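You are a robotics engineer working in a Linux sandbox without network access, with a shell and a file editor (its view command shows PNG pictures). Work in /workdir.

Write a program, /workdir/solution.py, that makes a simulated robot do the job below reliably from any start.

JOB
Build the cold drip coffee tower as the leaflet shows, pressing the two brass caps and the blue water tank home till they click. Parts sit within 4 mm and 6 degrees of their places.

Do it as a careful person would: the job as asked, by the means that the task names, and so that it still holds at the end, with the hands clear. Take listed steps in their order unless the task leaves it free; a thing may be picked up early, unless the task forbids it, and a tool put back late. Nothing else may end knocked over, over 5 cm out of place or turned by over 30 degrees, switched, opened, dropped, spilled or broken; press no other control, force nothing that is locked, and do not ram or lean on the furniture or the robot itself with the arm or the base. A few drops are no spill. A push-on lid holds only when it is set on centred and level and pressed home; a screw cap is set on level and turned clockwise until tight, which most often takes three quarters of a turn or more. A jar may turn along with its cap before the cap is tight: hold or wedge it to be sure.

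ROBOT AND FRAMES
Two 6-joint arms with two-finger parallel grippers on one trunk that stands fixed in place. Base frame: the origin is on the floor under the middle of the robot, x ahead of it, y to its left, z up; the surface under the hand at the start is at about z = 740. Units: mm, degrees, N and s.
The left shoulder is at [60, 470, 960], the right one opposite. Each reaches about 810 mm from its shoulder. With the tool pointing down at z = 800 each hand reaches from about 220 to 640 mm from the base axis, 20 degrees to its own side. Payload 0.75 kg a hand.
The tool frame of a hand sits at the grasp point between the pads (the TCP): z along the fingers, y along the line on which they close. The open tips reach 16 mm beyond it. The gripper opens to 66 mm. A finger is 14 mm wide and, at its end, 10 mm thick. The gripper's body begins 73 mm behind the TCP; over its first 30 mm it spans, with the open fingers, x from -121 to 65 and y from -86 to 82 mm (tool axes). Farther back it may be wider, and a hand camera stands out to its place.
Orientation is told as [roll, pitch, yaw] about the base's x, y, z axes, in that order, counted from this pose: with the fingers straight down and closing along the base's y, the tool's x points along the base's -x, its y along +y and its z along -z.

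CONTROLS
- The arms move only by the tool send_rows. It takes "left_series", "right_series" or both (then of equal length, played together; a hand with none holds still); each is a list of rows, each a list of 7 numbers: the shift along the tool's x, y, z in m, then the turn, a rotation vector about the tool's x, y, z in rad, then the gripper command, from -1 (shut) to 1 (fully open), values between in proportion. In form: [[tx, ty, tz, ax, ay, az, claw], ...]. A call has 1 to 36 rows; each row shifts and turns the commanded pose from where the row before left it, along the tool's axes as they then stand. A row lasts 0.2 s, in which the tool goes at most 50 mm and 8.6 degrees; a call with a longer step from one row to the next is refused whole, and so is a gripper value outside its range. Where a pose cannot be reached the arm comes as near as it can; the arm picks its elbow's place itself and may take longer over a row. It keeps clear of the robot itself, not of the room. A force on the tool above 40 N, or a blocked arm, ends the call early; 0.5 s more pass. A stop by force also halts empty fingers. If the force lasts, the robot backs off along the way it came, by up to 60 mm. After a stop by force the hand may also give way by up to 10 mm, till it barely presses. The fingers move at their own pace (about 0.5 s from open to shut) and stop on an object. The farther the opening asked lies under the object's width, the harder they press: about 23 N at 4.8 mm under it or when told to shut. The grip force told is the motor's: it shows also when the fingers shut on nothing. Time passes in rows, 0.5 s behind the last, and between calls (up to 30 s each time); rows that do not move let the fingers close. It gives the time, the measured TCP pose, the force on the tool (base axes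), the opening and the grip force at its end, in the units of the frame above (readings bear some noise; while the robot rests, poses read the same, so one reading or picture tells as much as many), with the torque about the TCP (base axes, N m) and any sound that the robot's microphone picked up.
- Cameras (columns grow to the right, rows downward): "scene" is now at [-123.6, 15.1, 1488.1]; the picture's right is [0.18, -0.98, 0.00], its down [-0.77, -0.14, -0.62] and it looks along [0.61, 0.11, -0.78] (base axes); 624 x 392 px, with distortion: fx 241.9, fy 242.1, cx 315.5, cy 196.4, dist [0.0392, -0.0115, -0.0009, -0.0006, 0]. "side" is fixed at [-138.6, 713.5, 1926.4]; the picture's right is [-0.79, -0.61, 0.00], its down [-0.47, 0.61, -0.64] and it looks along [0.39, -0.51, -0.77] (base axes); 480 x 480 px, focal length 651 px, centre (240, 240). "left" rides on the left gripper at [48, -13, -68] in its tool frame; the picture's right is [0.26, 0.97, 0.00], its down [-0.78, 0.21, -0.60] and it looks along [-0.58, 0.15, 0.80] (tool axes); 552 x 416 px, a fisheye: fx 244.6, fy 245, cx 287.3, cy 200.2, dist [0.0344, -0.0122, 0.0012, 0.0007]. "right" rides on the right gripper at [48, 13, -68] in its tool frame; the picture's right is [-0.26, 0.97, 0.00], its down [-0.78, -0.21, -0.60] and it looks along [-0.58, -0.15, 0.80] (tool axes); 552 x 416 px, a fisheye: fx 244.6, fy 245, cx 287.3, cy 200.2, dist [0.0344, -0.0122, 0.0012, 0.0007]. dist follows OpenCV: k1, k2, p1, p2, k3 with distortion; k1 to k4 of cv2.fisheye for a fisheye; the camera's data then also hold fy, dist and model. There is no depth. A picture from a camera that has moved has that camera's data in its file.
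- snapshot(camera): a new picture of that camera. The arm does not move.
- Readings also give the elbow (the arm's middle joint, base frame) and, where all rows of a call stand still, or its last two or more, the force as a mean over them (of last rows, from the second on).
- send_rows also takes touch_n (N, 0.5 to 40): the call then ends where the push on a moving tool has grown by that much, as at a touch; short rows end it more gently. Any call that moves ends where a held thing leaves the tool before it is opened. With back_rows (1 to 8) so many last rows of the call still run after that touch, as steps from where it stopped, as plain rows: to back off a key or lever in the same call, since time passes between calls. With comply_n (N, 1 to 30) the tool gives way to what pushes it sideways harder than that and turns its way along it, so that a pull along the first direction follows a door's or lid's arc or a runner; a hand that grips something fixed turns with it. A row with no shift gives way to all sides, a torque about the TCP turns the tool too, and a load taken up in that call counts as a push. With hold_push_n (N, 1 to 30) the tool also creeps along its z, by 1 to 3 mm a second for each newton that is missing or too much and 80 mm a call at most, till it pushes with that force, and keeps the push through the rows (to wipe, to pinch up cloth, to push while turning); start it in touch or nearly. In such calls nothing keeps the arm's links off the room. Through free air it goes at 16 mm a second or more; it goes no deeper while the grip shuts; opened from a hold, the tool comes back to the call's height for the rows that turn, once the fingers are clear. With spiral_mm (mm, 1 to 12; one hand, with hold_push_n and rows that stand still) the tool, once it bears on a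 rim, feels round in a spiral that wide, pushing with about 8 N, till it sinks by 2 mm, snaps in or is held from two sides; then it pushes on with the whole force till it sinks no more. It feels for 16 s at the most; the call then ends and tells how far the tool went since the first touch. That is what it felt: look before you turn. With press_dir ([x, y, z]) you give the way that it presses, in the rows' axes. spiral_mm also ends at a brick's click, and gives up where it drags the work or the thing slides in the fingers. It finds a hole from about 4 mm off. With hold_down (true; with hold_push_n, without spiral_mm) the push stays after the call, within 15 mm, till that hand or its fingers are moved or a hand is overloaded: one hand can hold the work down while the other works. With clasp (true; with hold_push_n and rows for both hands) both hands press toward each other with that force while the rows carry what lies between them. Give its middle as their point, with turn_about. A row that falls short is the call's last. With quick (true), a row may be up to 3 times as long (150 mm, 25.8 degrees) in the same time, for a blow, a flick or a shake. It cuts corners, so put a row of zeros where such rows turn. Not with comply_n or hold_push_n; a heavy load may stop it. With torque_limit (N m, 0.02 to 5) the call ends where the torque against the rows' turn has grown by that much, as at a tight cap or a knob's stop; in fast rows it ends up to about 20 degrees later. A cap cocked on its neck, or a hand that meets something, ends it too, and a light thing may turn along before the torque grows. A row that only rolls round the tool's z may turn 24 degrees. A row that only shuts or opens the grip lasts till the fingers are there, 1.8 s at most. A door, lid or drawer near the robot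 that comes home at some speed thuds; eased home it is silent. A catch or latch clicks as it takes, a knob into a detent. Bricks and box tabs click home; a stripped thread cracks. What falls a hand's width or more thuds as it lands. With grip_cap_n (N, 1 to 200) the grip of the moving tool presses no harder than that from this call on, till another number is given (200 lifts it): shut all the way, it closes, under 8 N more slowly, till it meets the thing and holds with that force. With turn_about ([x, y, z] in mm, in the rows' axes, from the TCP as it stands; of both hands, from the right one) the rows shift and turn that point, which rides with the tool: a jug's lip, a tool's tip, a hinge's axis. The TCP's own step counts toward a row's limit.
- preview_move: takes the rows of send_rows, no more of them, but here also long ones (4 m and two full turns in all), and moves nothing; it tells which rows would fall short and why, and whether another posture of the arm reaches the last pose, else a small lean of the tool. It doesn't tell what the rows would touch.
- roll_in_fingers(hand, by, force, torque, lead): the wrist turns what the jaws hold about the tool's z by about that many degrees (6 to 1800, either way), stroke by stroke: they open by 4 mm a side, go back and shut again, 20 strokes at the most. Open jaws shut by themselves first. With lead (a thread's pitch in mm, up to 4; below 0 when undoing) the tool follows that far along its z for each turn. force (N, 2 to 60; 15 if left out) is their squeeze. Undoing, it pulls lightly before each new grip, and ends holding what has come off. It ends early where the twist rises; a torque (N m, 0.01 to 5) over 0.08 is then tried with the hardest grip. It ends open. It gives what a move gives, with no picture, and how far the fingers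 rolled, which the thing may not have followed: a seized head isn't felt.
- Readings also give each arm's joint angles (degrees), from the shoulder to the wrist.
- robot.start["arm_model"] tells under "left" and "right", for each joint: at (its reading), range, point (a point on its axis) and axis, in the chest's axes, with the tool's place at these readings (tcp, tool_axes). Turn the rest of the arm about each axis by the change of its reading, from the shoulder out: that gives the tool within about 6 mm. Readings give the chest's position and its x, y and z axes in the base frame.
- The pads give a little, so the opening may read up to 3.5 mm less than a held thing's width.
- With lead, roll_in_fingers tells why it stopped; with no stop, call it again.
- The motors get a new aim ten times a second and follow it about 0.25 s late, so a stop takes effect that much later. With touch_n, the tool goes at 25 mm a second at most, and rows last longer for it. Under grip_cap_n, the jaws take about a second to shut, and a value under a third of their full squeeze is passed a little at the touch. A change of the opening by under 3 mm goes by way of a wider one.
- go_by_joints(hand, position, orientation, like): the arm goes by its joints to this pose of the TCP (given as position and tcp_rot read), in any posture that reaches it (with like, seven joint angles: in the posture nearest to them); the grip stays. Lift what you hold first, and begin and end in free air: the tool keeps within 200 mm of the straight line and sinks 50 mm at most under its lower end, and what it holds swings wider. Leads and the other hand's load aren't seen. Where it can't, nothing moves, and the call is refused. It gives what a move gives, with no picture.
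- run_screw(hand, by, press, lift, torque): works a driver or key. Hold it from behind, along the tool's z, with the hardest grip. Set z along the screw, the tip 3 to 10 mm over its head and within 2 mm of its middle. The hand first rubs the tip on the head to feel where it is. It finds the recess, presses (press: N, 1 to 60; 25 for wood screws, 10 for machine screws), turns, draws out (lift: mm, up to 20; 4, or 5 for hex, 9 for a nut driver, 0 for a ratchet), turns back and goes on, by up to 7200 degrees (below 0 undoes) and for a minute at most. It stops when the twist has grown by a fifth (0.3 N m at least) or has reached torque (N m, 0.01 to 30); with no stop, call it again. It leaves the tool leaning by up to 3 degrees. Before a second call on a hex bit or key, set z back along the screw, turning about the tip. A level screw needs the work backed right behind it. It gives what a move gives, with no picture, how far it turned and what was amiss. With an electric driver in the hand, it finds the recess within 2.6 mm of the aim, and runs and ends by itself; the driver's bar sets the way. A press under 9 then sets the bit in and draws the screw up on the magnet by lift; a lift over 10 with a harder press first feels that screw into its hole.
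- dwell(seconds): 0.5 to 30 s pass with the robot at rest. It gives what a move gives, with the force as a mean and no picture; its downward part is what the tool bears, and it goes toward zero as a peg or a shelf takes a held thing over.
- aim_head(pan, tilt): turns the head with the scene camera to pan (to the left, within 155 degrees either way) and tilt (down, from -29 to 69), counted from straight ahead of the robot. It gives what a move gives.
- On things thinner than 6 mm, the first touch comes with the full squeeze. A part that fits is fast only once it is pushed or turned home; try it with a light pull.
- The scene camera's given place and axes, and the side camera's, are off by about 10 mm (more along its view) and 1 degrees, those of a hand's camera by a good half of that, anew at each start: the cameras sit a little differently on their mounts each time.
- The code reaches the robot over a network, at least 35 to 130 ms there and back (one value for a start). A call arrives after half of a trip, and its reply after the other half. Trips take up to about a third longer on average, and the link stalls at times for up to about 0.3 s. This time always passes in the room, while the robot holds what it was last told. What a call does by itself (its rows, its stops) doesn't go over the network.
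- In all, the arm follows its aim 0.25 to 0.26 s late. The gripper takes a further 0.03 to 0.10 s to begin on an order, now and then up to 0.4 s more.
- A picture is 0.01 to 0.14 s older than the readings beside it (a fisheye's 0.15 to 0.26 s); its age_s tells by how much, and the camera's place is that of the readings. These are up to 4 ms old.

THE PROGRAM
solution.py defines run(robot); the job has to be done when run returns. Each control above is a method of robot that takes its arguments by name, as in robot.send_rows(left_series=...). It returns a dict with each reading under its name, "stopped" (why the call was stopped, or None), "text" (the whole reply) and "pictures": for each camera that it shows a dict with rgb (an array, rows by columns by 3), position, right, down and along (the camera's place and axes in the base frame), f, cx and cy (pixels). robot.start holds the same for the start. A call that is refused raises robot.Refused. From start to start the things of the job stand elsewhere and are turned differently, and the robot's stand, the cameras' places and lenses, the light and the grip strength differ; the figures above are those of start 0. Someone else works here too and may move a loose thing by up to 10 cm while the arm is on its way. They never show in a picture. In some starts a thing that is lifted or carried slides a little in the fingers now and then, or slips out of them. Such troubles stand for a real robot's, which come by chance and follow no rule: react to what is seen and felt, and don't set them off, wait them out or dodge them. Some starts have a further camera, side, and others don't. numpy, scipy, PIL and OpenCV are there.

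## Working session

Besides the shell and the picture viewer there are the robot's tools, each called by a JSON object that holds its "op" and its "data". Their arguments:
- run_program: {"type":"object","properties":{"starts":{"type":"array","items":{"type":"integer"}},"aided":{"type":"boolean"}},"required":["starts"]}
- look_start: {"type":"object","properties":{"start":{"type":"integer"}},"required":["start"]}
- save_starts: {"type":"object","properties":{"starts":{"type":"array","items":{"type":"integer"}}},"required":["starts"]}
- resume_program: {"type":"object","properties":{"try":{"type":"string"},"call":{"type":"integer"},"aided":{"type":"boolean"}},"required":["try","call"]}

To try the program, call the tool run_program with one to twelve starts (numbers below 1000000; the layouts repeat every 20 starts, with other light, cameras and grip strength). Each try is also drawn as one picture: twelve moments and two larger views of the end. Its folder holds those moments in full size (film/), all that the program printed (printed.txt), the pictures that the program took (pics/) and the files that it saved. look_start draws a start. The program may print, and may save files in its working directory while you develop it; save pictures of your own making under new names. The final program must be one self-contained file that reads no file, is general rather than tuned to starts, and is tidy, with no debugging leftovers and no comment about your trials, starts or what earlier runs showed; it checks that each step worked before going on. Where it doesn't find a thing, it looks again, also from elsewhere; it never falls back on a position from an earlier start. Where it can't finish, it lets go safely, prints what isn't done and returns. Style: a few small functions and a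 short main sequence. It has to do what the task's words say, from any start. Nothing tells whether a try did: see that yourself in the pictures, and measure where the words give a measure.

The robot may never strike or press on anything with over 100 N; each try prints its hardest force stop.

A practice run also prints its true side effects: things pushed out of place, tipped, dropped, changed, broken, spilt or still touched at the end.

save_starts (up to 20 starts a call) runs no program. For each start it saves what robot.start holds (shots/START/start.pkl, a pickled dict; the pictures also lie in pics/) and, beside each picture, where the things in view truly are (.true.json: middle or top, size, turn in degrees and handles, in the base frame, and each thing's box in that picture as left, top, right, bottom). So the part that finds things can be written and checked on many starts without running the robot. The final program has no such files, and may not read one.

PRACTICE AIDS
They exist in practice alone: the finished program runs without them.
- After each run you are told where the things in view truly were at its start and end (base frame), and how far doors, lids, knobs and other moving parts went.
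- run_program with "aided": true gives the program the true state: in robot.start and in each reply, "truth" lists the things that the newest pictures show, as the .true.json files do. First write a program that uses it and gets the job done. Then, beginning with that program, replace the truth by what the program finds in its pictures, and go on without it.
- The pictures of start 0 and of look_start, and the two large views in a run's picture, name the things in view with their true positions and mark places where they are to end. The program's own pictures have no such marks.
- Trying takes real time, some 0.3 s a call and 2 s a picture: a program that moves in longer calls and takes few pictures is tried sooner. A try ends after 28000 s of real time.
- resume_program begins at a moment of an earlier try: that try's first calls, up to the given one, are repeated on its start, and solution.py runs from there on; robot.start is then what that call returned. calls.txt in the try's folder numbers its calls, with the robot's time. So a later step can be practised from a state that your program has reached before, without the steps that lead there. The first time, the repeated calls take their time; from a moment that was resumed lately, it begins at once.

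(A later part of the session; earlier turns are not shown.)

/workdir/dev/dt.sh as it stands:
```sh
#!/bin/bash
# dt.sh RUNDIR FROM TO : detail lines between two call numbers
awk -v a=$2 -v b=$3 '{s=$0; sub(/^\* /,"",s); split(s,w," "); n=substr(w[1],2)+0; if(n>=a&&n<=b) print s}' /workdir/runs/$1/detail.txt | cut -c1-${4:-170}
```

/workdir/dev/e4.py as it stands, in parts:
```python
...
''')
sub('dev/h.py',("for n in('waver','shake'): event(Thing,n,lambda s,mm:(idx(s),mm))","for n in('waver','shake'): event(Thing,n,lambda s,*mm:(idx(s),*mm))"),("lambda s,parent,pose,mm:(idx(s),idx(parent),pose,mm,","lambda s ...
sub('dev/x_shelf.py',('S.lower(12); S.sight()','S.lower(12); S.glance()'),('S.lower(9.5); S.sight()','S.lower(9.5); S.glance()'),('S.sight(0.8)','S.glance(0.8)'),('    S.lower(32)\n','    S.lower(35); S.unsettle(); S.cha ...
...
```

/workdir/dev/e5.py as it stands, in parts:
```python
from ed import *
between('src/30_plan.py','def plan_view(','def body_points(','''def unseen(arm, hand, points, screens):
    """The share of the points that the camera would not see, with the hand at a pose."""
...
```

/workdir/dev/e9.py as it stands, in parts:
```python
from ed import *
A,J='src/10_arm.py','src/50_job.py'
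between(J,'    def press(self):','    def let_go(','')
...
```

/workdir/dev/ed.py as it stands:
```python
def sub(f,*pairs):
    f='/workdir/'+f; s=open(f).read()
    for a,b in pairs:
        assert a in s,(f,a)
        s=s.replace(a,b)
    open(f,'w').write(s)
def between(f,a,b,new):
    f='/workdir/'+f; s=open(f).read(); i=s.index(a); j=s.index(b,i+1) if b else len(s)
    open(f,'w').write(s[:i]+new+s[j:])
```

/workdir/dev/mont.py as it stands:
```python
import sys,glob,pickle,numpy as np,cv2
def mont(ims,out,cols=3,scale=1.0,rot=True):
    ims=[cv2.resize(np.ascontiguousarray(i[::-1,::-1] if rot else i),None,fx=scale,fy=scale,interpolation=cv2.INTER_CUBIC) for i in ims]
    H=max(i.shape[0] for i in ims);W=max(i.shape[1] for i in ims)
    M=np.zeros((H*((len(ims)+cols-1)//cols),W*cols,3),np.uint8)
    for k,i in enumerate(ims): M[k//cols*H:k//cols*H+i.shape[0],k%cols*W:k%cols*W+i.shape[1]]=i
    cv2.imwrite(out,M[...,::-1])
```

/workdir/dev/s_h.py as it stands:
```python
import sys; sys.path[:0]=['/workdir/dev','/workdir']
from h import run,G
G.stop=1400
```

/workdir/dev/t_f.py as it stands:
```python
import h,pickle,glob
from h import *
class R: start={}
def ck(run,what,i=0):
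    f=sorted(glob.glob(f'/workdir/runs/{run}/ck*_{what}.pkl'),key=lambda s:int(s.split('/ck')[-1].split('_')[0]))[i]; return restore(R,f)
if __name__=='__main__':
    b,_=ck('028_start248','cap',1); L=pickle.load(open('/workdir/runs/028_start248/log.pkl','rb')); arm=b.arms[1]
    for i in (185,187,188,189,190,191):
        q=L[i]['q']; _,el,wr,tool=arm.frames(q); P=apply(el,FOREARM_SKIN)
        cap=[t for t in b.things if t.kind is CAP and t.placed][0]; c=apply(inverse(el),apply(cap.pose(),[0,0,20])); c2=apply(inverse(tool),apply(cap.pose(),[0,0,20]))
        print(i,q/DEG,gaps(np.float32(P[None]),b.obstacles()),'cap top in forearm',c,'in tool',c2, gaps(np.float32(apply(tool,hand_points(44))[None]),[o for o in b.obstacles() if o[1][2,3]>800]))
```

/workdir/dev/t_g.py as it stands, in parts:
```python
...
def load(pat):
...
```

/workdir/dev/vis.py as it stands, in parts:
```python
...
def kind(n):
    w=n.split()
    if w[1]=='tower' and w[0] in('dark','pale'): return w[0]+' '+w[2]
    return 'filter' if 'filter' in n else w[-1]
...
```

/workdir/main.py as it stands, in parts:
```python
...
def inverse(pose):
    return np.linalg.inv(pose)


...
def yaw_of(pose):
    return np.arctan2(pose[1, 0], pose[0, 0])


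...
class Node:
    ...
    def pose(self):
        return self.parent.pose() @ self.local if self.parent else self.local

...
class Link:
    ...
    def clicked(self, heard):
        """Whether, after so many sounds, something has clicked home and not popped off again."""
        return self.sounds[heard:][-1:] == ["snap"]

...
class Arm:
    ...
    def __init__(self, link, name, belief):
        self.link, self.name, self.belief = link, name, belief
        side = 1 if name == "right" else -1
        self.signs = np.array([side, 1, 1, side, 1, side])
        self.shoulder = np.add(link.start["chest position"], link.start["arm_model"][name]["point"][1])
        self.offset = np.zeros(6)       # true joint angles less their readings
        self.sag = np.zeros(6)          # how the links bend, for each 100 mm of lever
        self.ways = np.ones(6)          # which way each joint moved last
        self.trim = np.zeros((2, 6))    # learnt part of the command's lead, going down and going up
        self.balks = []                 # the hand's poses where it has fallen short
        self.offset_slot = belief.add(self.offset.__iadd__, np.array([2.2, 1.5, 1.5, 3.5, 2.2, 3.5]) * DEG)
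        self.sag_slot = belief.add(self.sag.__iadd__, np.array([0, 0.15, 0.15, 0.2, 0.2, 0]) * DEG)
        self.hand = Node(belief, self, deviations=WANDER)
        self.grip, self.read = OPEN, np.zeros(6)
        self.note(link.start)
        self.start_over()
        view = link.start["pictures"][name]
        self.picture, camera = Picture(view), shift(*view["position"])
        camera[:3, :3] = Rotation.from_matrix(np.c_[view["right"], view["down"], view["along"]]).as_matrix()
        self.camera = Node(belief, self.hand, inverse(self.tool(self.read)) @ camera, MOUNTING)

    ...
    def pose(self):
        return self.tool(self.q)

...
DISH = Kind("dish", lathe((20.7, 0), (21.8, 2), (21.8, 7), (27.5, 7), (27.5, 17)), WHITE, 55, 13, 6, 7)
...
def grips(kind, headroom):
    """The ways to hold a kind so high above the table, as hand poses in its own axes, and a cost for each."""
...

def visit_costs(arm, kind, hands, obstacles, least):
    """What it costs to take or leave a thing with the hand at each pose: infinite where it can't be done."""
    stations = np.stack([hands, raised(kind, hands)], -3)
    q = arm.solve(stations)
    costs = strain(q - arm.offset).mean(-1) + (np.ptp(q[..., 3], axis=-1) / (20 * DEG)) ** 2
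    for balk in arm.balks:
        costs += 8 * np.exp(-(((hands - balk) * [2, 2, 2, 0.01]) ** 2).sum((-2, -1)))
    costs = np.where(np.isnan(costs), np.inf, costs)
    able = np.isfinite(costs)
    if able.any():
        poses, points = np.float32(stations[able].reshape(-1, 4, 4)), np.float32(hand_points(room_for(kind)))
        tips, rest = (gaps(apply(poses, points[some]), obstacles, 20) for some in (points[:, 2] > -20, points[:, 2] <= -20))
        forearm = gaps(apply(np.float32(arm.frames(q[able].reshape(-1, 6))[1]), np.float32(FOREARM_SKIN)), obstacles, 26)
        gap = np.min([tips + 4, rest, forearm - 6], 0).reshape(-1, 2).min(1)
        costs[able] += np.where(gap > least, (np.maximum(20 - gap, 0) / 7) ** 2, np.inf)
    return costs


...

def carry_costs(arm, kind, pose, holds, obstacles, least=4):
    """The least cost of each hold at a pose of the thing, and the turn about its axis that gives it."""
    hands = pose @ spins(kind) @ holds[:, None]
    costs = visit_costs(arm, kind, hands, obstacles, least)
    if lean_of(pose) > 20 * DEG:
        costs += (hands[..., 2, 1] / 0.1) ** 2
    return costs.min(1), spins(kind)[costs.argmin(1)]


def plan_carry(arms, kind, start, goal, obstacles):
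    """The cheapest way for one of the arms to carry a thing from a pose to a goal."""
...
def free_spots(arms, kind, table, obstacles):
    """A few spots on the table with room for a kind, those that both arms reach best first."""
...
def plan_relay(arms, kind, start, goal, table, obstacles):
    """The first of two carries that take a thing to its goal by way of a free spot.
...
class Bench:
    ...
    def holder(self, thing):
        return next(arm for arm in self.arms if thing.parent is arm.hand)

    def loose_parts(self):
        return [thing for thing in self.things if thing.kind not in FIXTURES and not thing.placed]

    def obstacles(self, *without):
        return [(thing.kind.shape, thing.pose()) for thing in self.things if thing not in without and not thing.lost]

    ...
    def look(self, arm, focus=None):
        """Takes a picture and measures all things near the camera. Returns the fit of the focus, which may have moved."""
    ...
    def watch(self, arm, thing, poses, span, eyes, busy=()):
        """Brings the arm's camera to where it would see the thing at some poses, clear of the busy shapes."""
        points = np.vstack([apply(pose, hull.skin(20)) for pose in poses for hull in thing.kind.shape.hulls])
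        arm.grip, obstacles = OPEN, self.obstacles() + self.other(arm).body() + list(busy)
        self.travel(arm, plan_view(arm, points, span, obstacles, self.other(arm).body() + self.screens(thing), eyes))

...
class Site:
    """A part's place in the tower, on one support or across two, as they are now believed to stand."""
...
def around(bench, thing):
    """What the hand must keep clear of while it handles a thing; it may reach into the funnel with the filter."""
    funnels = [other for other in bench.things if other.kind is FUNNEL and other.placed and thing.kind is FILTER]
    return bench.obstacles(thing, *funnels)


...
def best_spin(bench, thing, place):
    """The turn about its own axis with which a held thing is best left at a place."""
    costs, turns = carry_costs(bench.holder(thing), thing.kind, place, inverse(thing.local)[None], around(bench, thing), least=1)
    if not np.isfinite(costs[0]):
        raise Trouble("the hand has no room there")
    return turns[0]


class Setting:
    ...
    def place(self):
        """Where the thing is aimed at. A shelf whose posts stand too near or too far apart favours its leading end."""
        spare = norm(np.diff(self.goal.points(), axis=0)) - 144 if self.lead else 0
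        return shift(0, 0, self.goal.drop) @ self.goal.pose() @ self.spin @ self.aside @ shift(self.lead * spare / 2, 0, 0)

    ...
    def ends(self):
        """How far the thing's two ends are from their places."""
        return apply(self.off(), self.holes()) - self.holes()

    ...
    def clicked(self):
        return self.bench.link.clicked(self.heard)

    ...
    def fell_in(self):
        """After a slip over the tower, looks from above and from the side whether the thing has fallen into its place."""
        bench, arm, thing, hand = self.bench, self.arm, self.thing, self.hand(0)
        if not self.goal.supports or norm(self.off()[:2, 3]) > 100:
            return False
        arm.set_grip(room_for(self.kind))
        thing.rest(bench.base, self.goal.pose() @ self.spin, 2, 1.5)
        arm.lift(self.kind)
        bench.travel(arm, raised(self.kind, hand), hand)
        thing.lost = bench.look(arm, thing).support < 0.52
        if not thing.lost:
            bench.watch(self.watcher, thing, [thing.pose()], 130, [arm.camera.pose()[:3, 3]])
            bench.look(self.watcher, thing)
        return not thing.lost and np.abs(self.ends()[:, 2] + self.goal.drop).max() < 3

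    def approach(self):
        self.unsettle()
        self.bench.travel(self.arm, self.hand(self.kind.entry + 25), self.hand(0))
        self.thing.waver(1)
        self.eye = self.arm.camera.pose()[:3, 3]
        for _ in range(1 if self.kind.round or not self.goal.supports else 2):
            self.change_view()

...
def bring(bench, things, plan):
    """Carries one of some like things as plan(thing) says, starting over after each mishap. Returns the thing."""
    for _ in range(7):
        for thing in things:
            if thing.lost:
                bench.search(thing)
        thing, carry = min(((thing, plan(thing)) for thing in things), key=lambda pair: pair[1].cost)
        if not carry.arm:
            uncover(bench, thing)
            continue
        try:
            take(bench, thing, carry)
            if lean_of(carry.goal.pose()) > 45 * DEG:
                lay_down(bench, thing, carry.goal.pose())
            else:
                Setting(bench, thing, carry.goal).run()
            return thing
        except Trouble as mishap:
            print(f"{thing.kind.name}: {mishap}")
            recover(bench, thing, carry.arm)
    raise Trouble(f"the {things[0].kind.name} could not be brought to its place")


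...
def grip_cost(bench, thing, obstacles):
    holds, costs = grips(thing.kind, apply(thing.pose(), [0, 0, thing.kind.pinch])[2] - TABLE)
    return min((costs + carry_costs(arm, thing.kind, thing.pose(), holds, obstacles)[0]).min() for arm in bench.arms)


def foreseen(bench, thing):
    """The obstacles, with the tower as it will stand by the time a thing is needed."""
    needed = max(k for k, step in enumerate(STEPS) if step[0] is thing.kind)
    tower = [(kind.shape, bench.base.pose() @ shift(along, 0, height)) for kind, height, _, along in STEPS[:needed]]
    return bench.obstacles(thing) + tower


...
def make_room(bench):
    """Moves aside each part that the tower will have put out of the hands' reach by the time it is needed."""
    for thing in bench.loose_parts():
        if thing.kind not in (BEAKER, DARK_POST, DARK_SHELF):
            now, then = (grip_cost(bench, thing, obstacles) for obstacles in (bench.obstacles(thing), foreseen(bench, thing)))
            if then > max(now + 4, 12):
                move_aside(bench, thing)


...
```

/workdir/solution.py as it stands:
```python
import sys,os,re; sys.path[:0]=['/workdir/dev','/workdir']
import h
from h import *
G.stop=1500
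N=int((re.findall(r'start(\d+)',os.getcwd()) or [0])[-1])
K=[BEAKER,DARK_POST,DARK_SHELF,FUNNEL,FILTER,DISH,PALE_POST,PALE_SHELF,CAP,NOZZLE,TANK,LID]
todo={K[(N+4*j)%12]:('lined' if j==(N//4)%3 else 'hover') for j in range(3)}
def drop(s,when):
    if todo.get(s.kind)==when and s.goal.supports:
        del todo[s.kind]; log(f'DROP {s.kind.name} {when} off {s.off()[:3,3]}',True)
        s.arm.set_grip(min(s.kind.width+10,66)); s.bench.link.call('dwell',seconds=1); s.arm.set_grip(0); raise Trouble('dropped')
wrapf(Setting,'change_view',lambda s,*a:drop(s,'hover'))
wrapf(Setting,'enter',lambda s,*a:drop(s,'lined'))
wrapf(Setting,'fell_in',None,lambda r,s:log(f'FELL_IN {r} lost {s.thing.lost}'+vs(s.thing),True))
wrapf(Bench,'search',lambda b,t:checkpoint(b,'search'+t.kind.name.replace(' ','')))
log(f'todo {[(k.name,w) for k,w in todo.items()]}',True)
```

```bash
cd /workdir; dev/dt.sh 052_start444 335 366 200; echo; dev/dt.sh 052_start444 70 100 200 | grep -E 'SURVEY|take|FOUND|=='; echo; dev/dt.sh 052_start447 172 225 200
```

```text
c336 L134 grip r j0.7/0.1 filter 0.64/260 d0.2/0.0 e[0.9 -0.8 0.9] lean 0.1/0 foot 0 rel [-2.5 0.1 -1.1] [-0.2 -0.4 -0.1] op 34.2 F[-3. -3. 3.]
c339 L135 take r j0.2/0.1 filter 0.65/198 d0.8/0.3 e[0. -0.4 1.1] lean 0.4/0 foot 44 rel [-2.6 -0.1 -1.9] [-0.1 -0.7 -0.1] op 10.6 F[-2. -1. -6.]
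c342 DROP filter hover off [0.1 0.2 43.2]
c351 L136 fell_in r j1.1/0.3 filter 0.84/184 d2.4/0.5 e[-1. 0.1 0.2] lean 0.5/0 foot 126 off [-1.7 0.8 -20.8] mis 1.8 op 34.2 F[1. 1. 4.]
c353 L137 fell_in l j1.1/0.1 filter 0.40/136 d1.4/0.2 e[-1.7 -0.4 1.4] lean 0.6/0 foot 126 off [-1. 1.1 -19.6] mis 1.5
c353 FELL_IN True lost False e[-1.7 -0.4 1.4] lean 0.6/0 foot 126
c354 L138 check r j0.2/0.0 filter 0.83/190 d0.1/0.2 e[-1.7 -0.4 1.4] lean 0.9/0 foot 126 off [-1.1 1.1 -19.6] mis 1.5 op 34.2 F[-2. -2. 2.]
c355 L139 check l j0.2/0.1 base:0.74 delf:0.69 dost:0.74 dost:0.66 dish:0.95 nzle:0.83 fnel:0.70 fter:0.44 bker:0.51
c355 == dish t686.2 cpu55
c355 search dish
c358 L140 close_views r j0.6/0.1 llid:0.78
c360 L141 close_views r j1.2/0.1 base:0.75 delf:0.72 dost:0.75 dost:0.86 post:0.62 post:0.76 fter:0.47 bker:0.69
c363 L142 close_views l j1.1/0.2 base:0.73 post:0.97 post:0.75 bker:0.73
c363 find dish 0.81 [633.6 -45.3 748.5] tilt 0 views 3
c363 found dish e[-0.4 -1.3 0.5] lean 0.0/0 foot 0
c363 search dish
c366 L143 close_views r j1.4/0.2 delf:0.91 post:0.40

c85 SURVEY base [-0.9 -0. -0.] errors [1 2 2 3 1 2 1 1 1 0 1 1 2 1 2]
c85 == beaker t190.3 cpu27
c85 take beaker left cost 2.4 at [355.8 315.7 739.9] lean 0 hand tilt 50/50
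c97 L41 take l j0.2/0.1 beaker 0.49/910 d1.1/1.4 e[0. 0.2 0.6] lean 2.1/1 foot 43 rel [1. 0.1 -3.] [0.2 -1.3 0.1] op 55.3 F[3. -2. -6.]

c172 L68 check r j0.1/0.0 base:0.78 dost:0.80 post:0.73 post:0.63 dish:0.68 ccap:0.62 ccap:0.73 bker:0.60
c172 == dark post t363.9 cpu42
c172 take dark post left cost 1.4 at [454. 180.3 752.2] lean 0 hand tilt 35/35
c177 L69 come_over l j2.0/0.0 dark post 0.84/278 d0.1/0.0 e[1.9 4.3 0.7] lean 0.0/0 foot 12 rel [28.1 0.1 40.8] [-0.3 0.2 -0.2] op 43.5 F[1. 0. 2.]
c179 L70 grip l j0.5/0.1 dark post 0.82/327 d0.1/0.0 e[1.9 4.3 0.7] lean 0.0/0 foot 12 rel [1.1 0.7 0.2] [-0.2 0.2 -0.2] op 43.5 F[3. -1. 2.]
c182 L71 take l j1.0/0.1 dark post 0.58/347 d4.8/2.2 e[1.9 5.9 7.2] lean 2.1/0 foot 52 rel [2.5 -0.1 1.9] [0.2 2.2 0.1] op 19.4 F[-0. -0. -7.]
c188 L72 change_view l j1.3/0.3 dark post 0.68/341 d13.2/11.9 e[4.9 3.2 3.4] lean 11.8/2 foot 52 off [-4.1 -11.7 37.1] mis 23.2 op 19.3 F[-0. 1. 2.]
c189 L73 change_view r j0.6/0.2 dark post 0.43/123 d1.3/0.9 e[4.7 3.2 2.9] lean 11.5/2 foot 52 off [-4.9 -10.9 36.6] mis 22.4
c189 PRINT dark post: the place is out of reach
c191 L74 recover l j0.5/0.1 dark post 0.59/371 d0.6/0.5 e[5. 3.8 2.7] lean 11.7/2 foot 105 op 19.3 F[-0. -2. -5.]
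c197 L75 change_view l j2.0/0.1 dark post 0.62/375 d1.9/0.1 e[0.8 3.7 4.5] lean 0.3/10 foot 35 off [0.3 3.3 42.] mis 3.3 op 19.3 F[0. 0. 2.]
c198 L76 change_view r j1.7/0.5 dark post 0.59/97 d2.9/0.6 e[-0.6 5.2 5.5] lean 1.0/10 foot 35 off [-0.2 5.9 43.] mis 5.9
c202 L77 line_up l j1.9/0.1 dark post 0.59/382 d1.7/0.4 e[0. 4. 4.5] lean 0.5/9 foot 15 off [-0.2 -0.5 21.1] mis 0.5 op 19.3 F[1. -1. 3.]
c203 L78 line_up r j0.3/0.0 dark post 0.58/99 d1.2/0.5 e[-0.4 4.6 4.8] lean 0.2/9 foot 15 off [-0.2 0.6 21.3] mis 0.7
c205 L79 enter l j0.5/0.1 dark post 0.73/345 d9.4/7.7 e[-0.4 6.1 1.3] lean 7.6/9 foot 4 off [2.5 9.7 7.3] mis 16.6 op 19.3 F[1. -1. 3.]
c207 L80 seat l j0.3/0.0 dark post 0.80/350 d0.8/0.9 e[-0.1 5. 0.7] lean 8.0/10 foot -1 off [3. 8.5 1.8] mis 16.0 op 19.3 F[-1. 2. 11.]
c211 L81 check l j1.2/0.3 dark post 0.91/251 d1.0/7.9 e[-0. 3.7 1.] lean 0.1/0 foot 0 off [2.5 8.5 0.5] mis 8.9 op 43.5 F[1. -0. -6.]
c212 L82 check r j0.5/0.1 base:0.78 dost:0.76 post:0.71 post:0.69 llid:0.63 ccap:0.75 ccap:0.70
c212 take dark post left cost 1.6 at [328.6 188.2 740.6] lean 0 hand tilt 35/35
c217 L83 come_over l j1.2/0.1 dark post 0.86/284 d0.3/0.2 e[0.8 3.3 1.1] lean 0.2/0 foot 0 rel [28. 0.7 40.1] [0.2 -0.2 0.2] op 43.5 F[3. -1. 3.]
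c219 L84 grip l j0.6/0.0 dark post 0.86/368 d0.3/0.1 e[0.7 3.3 0.8] lean 0.2/0 foot 0 rel [2.2 0.6 0.4] [0.3 0.2 0.2] op 43.5 F[2. -0. 2.]
c222 L85 take l j0.7/0.0 dark post 0.79/361 d0.2/0.3 e[0.9 3.4 0.5] lean 0.1/0 foot 50 rel [1.9 -0. -0.5] [0.2 -0.1 0.3] op 19.9 F[-0. -0. -5.]
```

```bash
cd /workdir; dev/dt.sh 052_start440 540 600 200; echo;  dev/dt.sh 052_start446 562 575 200
```

```text
c542 DROP cap hover off [0.4 -1.5 36.6]
c551 L205 fell_in r j0.8/0.2 cap 0.67/117 d3.6/0.8 e[10.2 4.7 -4.9] lean 0.8/20 foot 211 off [1.3 -3.4 0.1] mis 3.9 op 44.0 F[14. 13. 4.]
c553 L206 fell_in l j1.8/0.2 cap 0.22/58 d0.0/0.0 e[10.3 4.7 -4.9] lean 0.8/20 foot 211 off [1.5 -3.4 0.1] mis 4.0
c553 FELL_IN True lost False e[10.3 4.7 -4.9] lean 0.8/20 foot 211
c554 L207 check r j0.3/0.0 cap 0.65/109 d0.3/0.5 e[10.5 4.8 -4.9] lean 1.3/20 foot 211 off [1.8 -3.4 0.1] mis 4.6 op 44.0 F[10. 9. 3.]
c555 L208 check l j0.6/0.1 cap 0.22/57 d0.2/0.0 e[10.6 4.7 -4.8] lean 1.3/20 foot 211 off [2.3 -3.5 0.2] mis 5.0
c560 L209 come_over r j0.6/0.1 cap 0.80/135 d4.8/16.7 e[9. 4.6 -1.1] lean 16.7/20 foot 211 rel [3.2 -7.4 33.1] [-12.7 -10.9 0.5] op 44.0 F[2. 3. 5.]
c562 L210 come_over r j0.4/0.1 cap 0.85/143 d0.9/1.3 e[8.8 5.1 -0.7] lean 18.0/20 foot 211 rel [8. -7.1 34.6] [-1. -0.6 0.1] op 44.0 F[3. 1. 5.]
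c564 L211 come_over r j0.2/0.0 cap 0.86/140 d0.4/0.2 e[8.9 5.2 -1.1] lean 18.3/20 foot 211 rel [7.7 -9.5 34.4] [-0.3 -0.2 0.] op 44.0 F[2. 2. 4.]
c566 L212 come_over r j0.1/0.0 cap 0.85/138 d0.2/0.0 e[8.9 5.2 -1.3] lean 18.2/20 foot 211 rel [8.2 -7.4 33.5] [0.2 -0.1 0.] op 44.0 F[0. 0. 4.]
c568 L213 come_over r j0.1/0.0 cap 0.86/137 d0.2/0.1 e[9. 5.2 -1.4] lean 18.3/20 foot 211 rel [9.2 -9.2 33.] [-0.1 -0.2 0.1] op 44.0 F[1. 1. 3.]
c570 L214 grip r j0.6/0.0 cap 0.84/176 d1.0/0.4 e[8.7 5.1 -0.5] lean 18.7/20 foot 211 rel [-0.1 1.6 0.9] [-0.1 -0.1 0.] op 44.0 F[2. 1. 5.]
c576 TEXT heard: snap
c579 == cap t1076.8 cpu88
c579 take cap right cost 6.7 at [603.9 -105. 740.2] lean 0 hand tilt 26/26
c583 MOVED pale post [426. -132. 911.] -> [427. -140. 912.] tilt 6
c583 MOVED pale shelf [426. -60. 945.] -> [428. -73. 956.] tilt 7
c583 MOVED filter [427. -60. 880.] -> [428. -64. 881.] tilt 0
c583 MOVED dish [425. -61. 904.] -> [426. -65. 905.] tilt 0
c583 MOVED cap [426. -134. 965.] -> [428. -145. 961.] tilt 6
c583 L215 come_over r j1.2/0.1 cap 0.86/140 d0.3/0.0 e[8.2 5.9 0.2] lean 0.1/0 foot 0 rel [14.9 -1.1 32.6] [-0.3 0.1 -0.1] op 44.0 F[-7. -4. 2.]
c585 L216 come_over r j0.0/0.0 cap 0.85/142 d0.1/0.0 e[8.2 5.8 0.2] lean 0.1/0 foot 0 rel [15.2 0.7 30.6] [0.1 -0.2 -0.2] op 44.0 F[-13. -9. 3.]
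c587 L217 grip r j0.4/0.0 cap 0.86/172 d0.2/0.0 e[8.4 5.7 0.2] lean 0.1/0 foot 0 rel [-0.8 -0.5 0.3] [-0. -0.2 -0.1] op 44.0 F[3. 1. 2.]
c590 L218 take r j0.2/0.0 cap 0.70/117 d0.4/0.2 e[8.8 5.6 -0.1] lean 0.1/0 foot 37 rel [-1.2 -0.1 -0.4] [-0.1 0. -0.1] op 20.6 F[1. -0. -5.]
c595 L219 change_view r j0.0/0.0 cap 0.57/121 d0.3/0.6 e[6.4 5.4 -0.7] lean 3.5/3 foot 246 off [-1. 1.1 36.3] mis 1.5 op 20.6 F[-5. -9. -2.]
c596 L220 change_view l j1.5/0.4 cap 0.43/35 d1.0/0.1 e[7.1 6. -0.7] lean 3.6/3 foot 246 off [-2.2 0.6 36.2] mis 2.3
c599 L221 line_up r j2.1/0.3 cap 0.55/111 d2.0/0.1 e[6.8 7.4 0.2] lean 1.4/1 foot 231 off [0.4 -1.4 21.2] mis 1.5 op 20.7 F[-4. -5. -3.]
c600 L222 line_up l j0.4/0.1 cap 0.56/32 d0.6/0.1 e[6.3 7.1 0.4] lean 1.4/1 foot 231 off [0.8 -1.2 21.4] mis 1.4

c564 DROP tank hover off [1. -1.8 34.8]
c573 L208 fell_in r j0.6/0.0 tank 0.50/326 d0.8/0.3 e[-4.8 0.7 -0.8] lean 0.3/0 foot 216 off [-0.2 0.8 0.2] mis 0.8
c573 FELL_IN False lost True e[-4.8 0.7 -0.8] lean 0.3/0 foot 216
c573 PRINT tank: dropped
c575 search tank
```

```bash
cd /workdir/dev; export OPENBLAS_NUM_THREADS=1; cat > t_444.py <<'E'
from t_f import *
for what in ('beaker','dish'):
    b,_=ck('052_start444',what,0); th=[t for t in b.things if t.kind is DISH][0]
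    print(what,th.pose()[:3,3],[a.offset/DEG for a in b.arms], b.table)
    for name,obs in (('now',b.obstacles(th)),('foreseen',foreseen(b,th)),('none',[])):
        holds,costs=grips(DISH,13)
        print(name,[(costs+carry_costs(a,DISH,th.pose(),holds,obs)[0]).min().round(1) for a in b.arms])
    print([(t.kind.name,t.pose()[:3,3].round(),round(yaw_of(t.pose())/DEG)) for t in b.things if t.kind in FIXTURES])
site=Site(b,*STEPS[6]); obs=b.obstacles(th)
print(plan_carry(b.arms,DISH,th.pose(),site,obs).cost, plan_relay(b.arms,DISH,th.pose(),site,b.table,obs).cost)
for s in free_spots(b.arms,DISH,b.table,obs): print(s.place[:3,3],plan_carry(b.arms,DISH,th.pose(),s,obs).cost,plan_carry(b.arms,DISH,s.place,site,obs).cost)
for o in b.things:
    if o is not th: c=grip_cost(b,th,b.obstacles(th,o)); np.isfinite(c) and print('without',o.kind.name,c)
E
python3 t_444.py; grep -h "take dish" ../runs/0{49,50,51,47,46}_start{404,424,344,324,364}/detail.txt 2>/dev/null
```

```text
beaker [633.5 -44.5 740.2] [array([-0.5, -0.1, -0.2,  1.6,  0.8, -2.2]), array([-0.3,  0.7, -0.9,  0.4,  1.9,  1.3])] (array([ 260., -620.], dtype=float32), array([804., 520.], dtype=float32))
now [np.float64(inf), np.float64(4.0)]
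foreseen [np.float64(inf), np.float64(9.9)]
none [np.float64(inf), np.float64(4.0)]
[('leaflet', array([ 674., -344.,  740.]), -91), ('rails', array([ 544., -372.,  740.]), -96), ('stand', array([ 381., -364.,  740.]), 91), ('rack', array([622., 228., 740.]), 89)]
dish [634.1 -44.6 740.2] [array([-0.5,  0.2, -0.3,  1.6,  0.6, -2.1]), array([-0.4,  0.7, -0.8,  0.4,  1.8,  1.2])] (array([ 260., -620.], dtype=float32), array([804., 520.], dtype=float32))
now [np.float64(inf), np.float64(inf)]
foreseen [np.float64(inf), np.float64(inf)]
none [np.float64(inf), np.float64(4.2)]
[('leaflet', array([ 674., -344.,  740.]), -91), ('rails', array([ 544., -372.,  740.]), -96), ('stand', array([ 381., -364.,  740.]), 91), ('rack', array([622., 228., 740.]), 89)]
inf inf
[450.   0. 740.] inf 3.68456351063697
[330. 105. 740.] inf 3.9169662971602626
[375.  15. 740.] inf 3.4008205328766685
[525.   0. 740.] inf 4.250532994207885
[495.  75. 740.] inf 5.1227224209799385
without funnel 5.755767981070022
c83 take dish right cost 7.2 RELAY at [633.1 -43.9 740.2] lean 0 hand tilt 44/44
c570 take dish right cost 5.6 at [315. 182. 739.5] lean 0 hand tilt 38/38
c82 take dish right cost 7.1 RELAY at [631.4 -43.6 740.3] lean 0 hand tilt 44/44
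c336 take dish right cost 5.4 at [317.8 184.7 740.3] lean 1 hand tilt 42/41
c83 take dish right cost 7.3 RELAY at [633. -43.8 740.2] lean 0 hand tilt 44/44
c332 take dish right cost 5.4 at [314.4 181.8 739.7] lean 0 hand tilt 41/41
c48 take dish right cost 7.6 RELAY at [633. -41.2 740.] lean 0 hand tilt 44/44
c364 take dish right cost 5.4 at [315.6 180.7 739.8] lean 1 hand tilt 39/38
```

```bash
cd /workdir/dev; export OPENBLAS_NUM_THREADS=1; cat > t_room.py <<'E'
from t_f import *
for r in sorted(glob.glob('/workdir/runs/05[0-2]_start*')+glob.glob('/workdir/runs/049_start*')):
    r=r.split('/')[-1]
    try: b,_=ck(r,'beaker',0)
    except Exception as e: print(r,e); continue
    out=[]
    for a in b.arms: a.balks=[]
    for th in b.loose_parts():
        if th.kind in (BEAKER,DARK_POST,DARK_SHELF): continue
        now,then=(grip_cost(b,th,o) for o in (b.obstacles(th),foreseen(b,th)))
        if then>now+1.5 or now>9: out.append(f'{th.kind.name} {now:.1f}>{then:.1f}')
    print(r,int(r[-3:])%20,out)
E
python3 t_room.py
```

```text
049_start384 4 []
049_start400 0 ['pale post 9.1>9.1', 'dish 2.5>5.4']
049_start404 4 []
049_start406 6 []
049_start418 18 ['cap inf>inf']
049_start420 0 ['pale post inf>inf', 'dish 2.6>5.8']
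049_start424 4 []
049_start426 6 []
050_start401 1 []
050_start402 2 []
050_start403 3 ['cap 3.9>6.0']
050_start405 5 []
050_start407 7 ['dish inf>inf']
050_start408 8 ['cap 3.5>6.8']
050_start409 9 []
050_start410 10 []
050_start411 11 []
050_start415 15 []
051_start412 12 []
051_start413 13 []
051_start414 14 []
051_start416 16 []
051_start417 17 ['pale post inf>inf']
051_start419 19 ['cap 2.5>4.3']
051_start421 1 []
051_start423 3 ['cap 3.8>9.4']
051_start425 5 []
051_start427 7 ['dish inf>inf']
051_start428 8 ['cap 3.4>6.9']
051_start431 11 []
052_start440 0 ['pale post inf>inf', 'dish 2.6>5.4']
052_start441 1 []
052_start442 2 []
052_start443 3 ['cap 3.7>7.3']
052_start444 4 ['dish 4.0>9.9']
052_start445 5 []
052_start446 6 []
052_start447 7 ['dish inf>inf']
052_start448 8 ['cap 3.4>7.1']
052_start449 9 []
052_start450 10 []
052_start451 11 []
```

```bash
cd /workdir/dev; export OPENBLAS_NUM_THREADS=1; python3 lk.py 052_start440 205 206 214 215 219 220 cols=3 m=0; cat > t_440.py <<'E'
import pickle,numpy as np,h
from h import *
E=pickle.load(open('/workdir/runs/052_start440/events.pkl','rb'))['ev']
i=[k for k,e in enumerate(E) if e[0]=='look' and e[3]==214][0]
for e in E[i-2:i+30]:
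    if e[0]=='note':
        if e[1]=='right': print({k[6:]:v for k,v in e[2].items() if k[6:] in('position','tcp_rot','force','opening')})
    else: print(e[0], e[1:3] if e[0]!='put' else e[3][:3,3])
E
python3 t_440.py
```

```text
{'position': [430.5, -141.6, 971.4], 'tcp_rot': [13.4, -10.9, 35.7], 'force': [1.8, 0.8, 4.6], 'opening': 44.0}
look ('right', 22)
{'position': [430.0, -141.6, 970.3], 'tcp_rot': [13.6, -10.8, 35.6], 'force': [2.4, 1.8, 5.3], 'opening': 20.7}
grasp (22, 'right')
{'position': [430.7, -142.8, 969.5], 'tcp_rot': [13.2, -10.7, 35.6], 'force': [-3.8, -1.8, 7.3], 'opening': 20.7}
{'position': [430.3, -143.1, 968.7], 'tcp_rot': [12.9, -10.5, 35.6], 'force': [-2.3, -0.9, 13.6], 'opening': 20.7}
{'position': [430.7, -144.9, 967.9], 'tcp_rot': [12.3, -10.3, 36.1], 'force': [-5.7, -3.7, 16.0], 'opening': 20.8}
{'position': [432.2, -146.8, 965.7], 'tcp_rot': [11.6, -10.1, 36.4], 'force': [-1.9, -1.7, 20.1], 'opening': 21.3}
{'position': [433.4, -150.7, 964.0], 'tcp_rot': [10.5, -9.8, 36.7], 'force': [2.6, 0.2, 28.3], 'opening': 21.1}
{'position': [434.1, -151.1, 963.8], 'tcp_rot': [10.4, -10.0, 36.7], 'force': [5.1, 2.8, 2.9], 'opening': 21.1}
{'position': [433.3, -149.4, 965.2], 'tcp_rot': [10.7, -10.2, 36.8], 'force': [7.1, 7.9, 5.4], 'opening': 43.7}
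rest (22, 8)
{'position': [433.8, -149.7, 1001.4], 'tcp_rot': [10.8, -10.1, 36.7], 'force': [-1.3, -0.4, -5.9], 'opening': 44.0}
{'position': [596.2, -113.8, 790.8], 'tcp_rot': [0.4, -23.6, 41.2], 'force': [-13.0, -8.0, 2.0], 'opening': 44.0}
{'position': [596.3, -113.3, 790.6], 'tcp_rot': [0.4, -23.7, 41.2], 'force': [-7.7, -5.7, 2.5], 'opening': 44.0}
{'position': [594.0, -112.8, 793.2], 'tcp_rot': [0.1, -23.8, 41.5], 'force': [-7.1, -4.1, 2.4], 'opening': 44.0}
waver (23, 1)
look ('right', 23)
```

View /workdir/v/a.png

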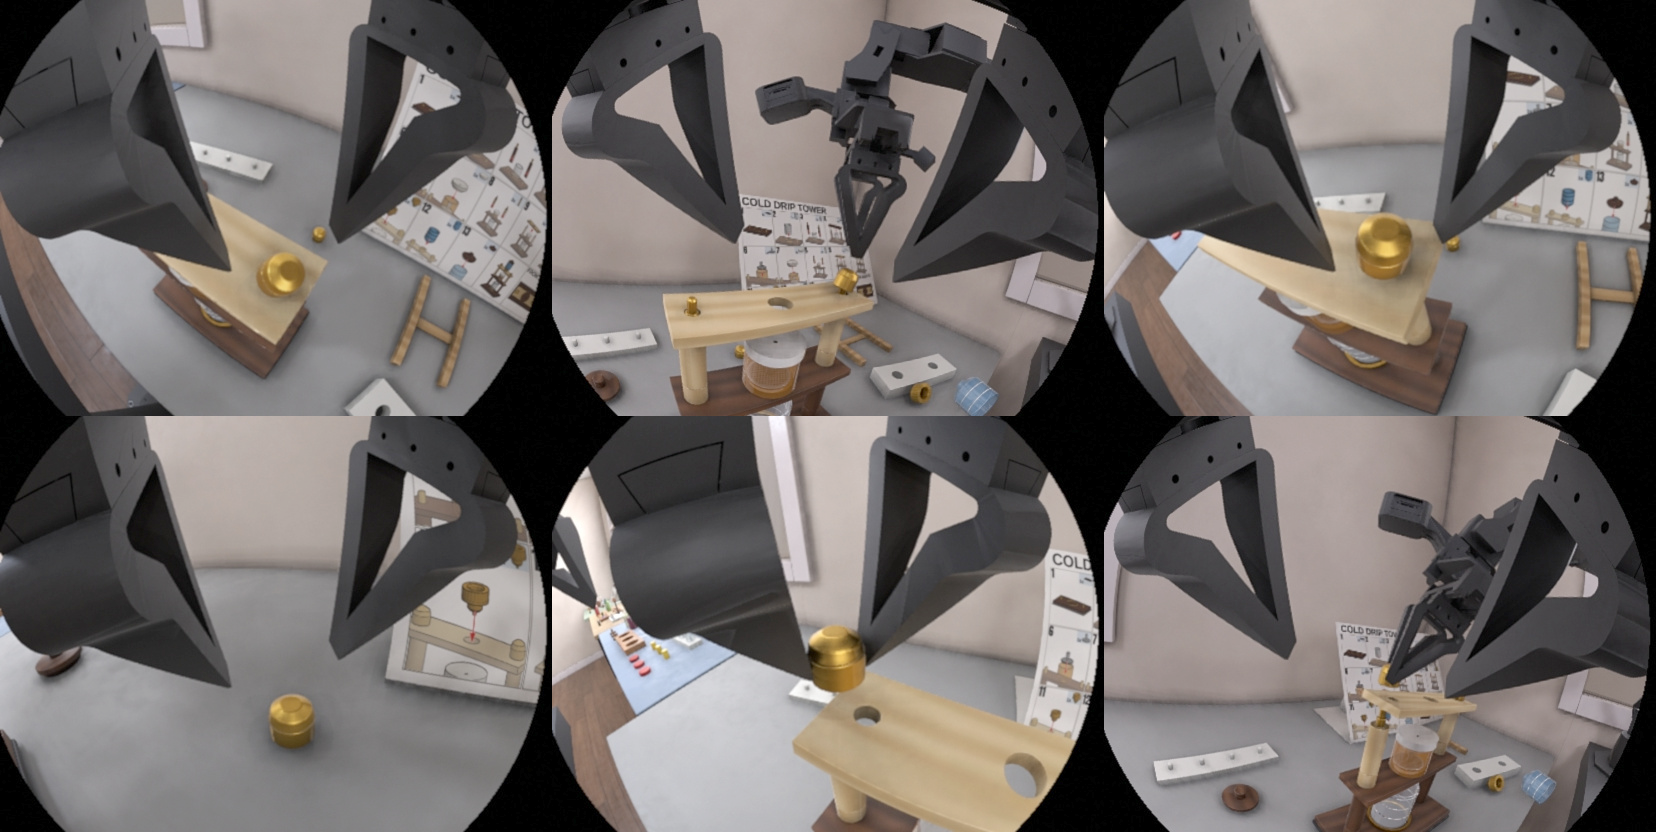

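```bash
cd /workdir/dev; export OPENBLAS_NUM_THREADS=1; python3 - <<'E'
from ed import *
between('src/50_job.py','        thing.lost = bench.look(arm, thing).support < 0.52','    def approach(','''        thing.lost = bench.look(arm, thing).support < self.kind.faint + 0.2
        if thing.lost or self.snaps:
            return self.clicked()
        bench.watch(self.watcher, thing, [thing.pose()], 130, [arm.camera.pose()[:3, 3]])
        return bench.look(self.watcher, thing).support > 0.3 and np.abs(self.ends()[:, 2] + self.goal.drop).max() < 3

''')
sub('src/50_job.py',('if then > max(now + 4, 12):','if then > now + 4:'),
('''    for _ in range(7):
        for thing in things:
            if thing.lost:''','''    for margin in (4, 4, 4, 2, 2, 0, 0):
        for arm in bench.arms:
            arm.margin = margin
        for thing in things:
            if thing.lost:'''),
('''    costs, turns = carry_costs(bench.holder(thing), thing.kind, place, inverse(thing.local)[None], around(bench, thing), least=1)''',
 '''    costs, turns = carry_costs(bench.holder(thing), thing.kind, place, inverse(thing.local)[None], around(bench, thing), closer=3)'''))
sub('src/30_plan.py',('def visit_costs(arm, kind, hands, obstacles, least):','def visit_costs(arm, kind, hands, obstacles, closer):'),
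('np.where(gap > least, (np.maximum(20 - gap, 0) / 7) ** 2, np.inf)','np.where(gap > arm.margin - closer, (np.maximum(20 - gap, 0) / 7) ** 2, np.inf)'),
('def carry_costs(arm, kind, pose, holds, obstacles, least=4):','def carry_costs(arm, kind, pose, holds, obstacles, closer=0):'),
('visit_costs(arm, kind, hands, obstacles, least)','visit_costs(arm, kind, hands, obstacles, closer)'))
sub('src/10_arm.py',('''        self.balks = []                 # the hand's poses where it has fallen short
''','''        self.balks = []                 # the hand's poses where it has fallen short
        self.margin = 4                 # the least room between the hand and what it works beside
'''))
sub('dev/h.py',('    for a in b.arms:\n        if hasattr(robot','    for a in b.arms:\n        a.margin=4\n        if hasattr(robot'))
E
cd ..; python3 build.py; awk 'length>130' main.py; cd dev; cat >> t_444.py <<'E'
for m in (2,0):
    for a in b.arms: a.margin=m
    print(m,plan_carry(b.arms,DISH,th.pose(),site,obs).cost, plan_relay(b.arms,DISH,th.pose(),site,b.table,obs).cost)
E
python3 t_444.py | tail -2
```

```text
2 inf inf
0 12.85305759585317 17.735985961660006
```

```bash
cd /workdir; cp dev/s_h.py solution.py; (cat runs/0{23,28,33,34,37,40,42,46,47,49,50,51,52}_*/detail.txt 2>/dev/null | grep "it is not where it was" | sed 's/.*PRINT //'; cat runs/048*/printed.txt | grep "not where") | sort | uniq -c; ls -d runs/0{23,28,33,34,37,40,42,46,47,48,49,50,51,52}_* 2>/dev/null | wc -l
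```

```text
     12 beaker: it is not where it was
      2 cap: it is not where it was
      4 dish: it is not where it was
      4 filter: it is not where it was
      7 funnel: it is not where it was
      1 lid: it is not where it was
      4 nozzle: it is not where it was
      4 tank: it is not where it was
126
```

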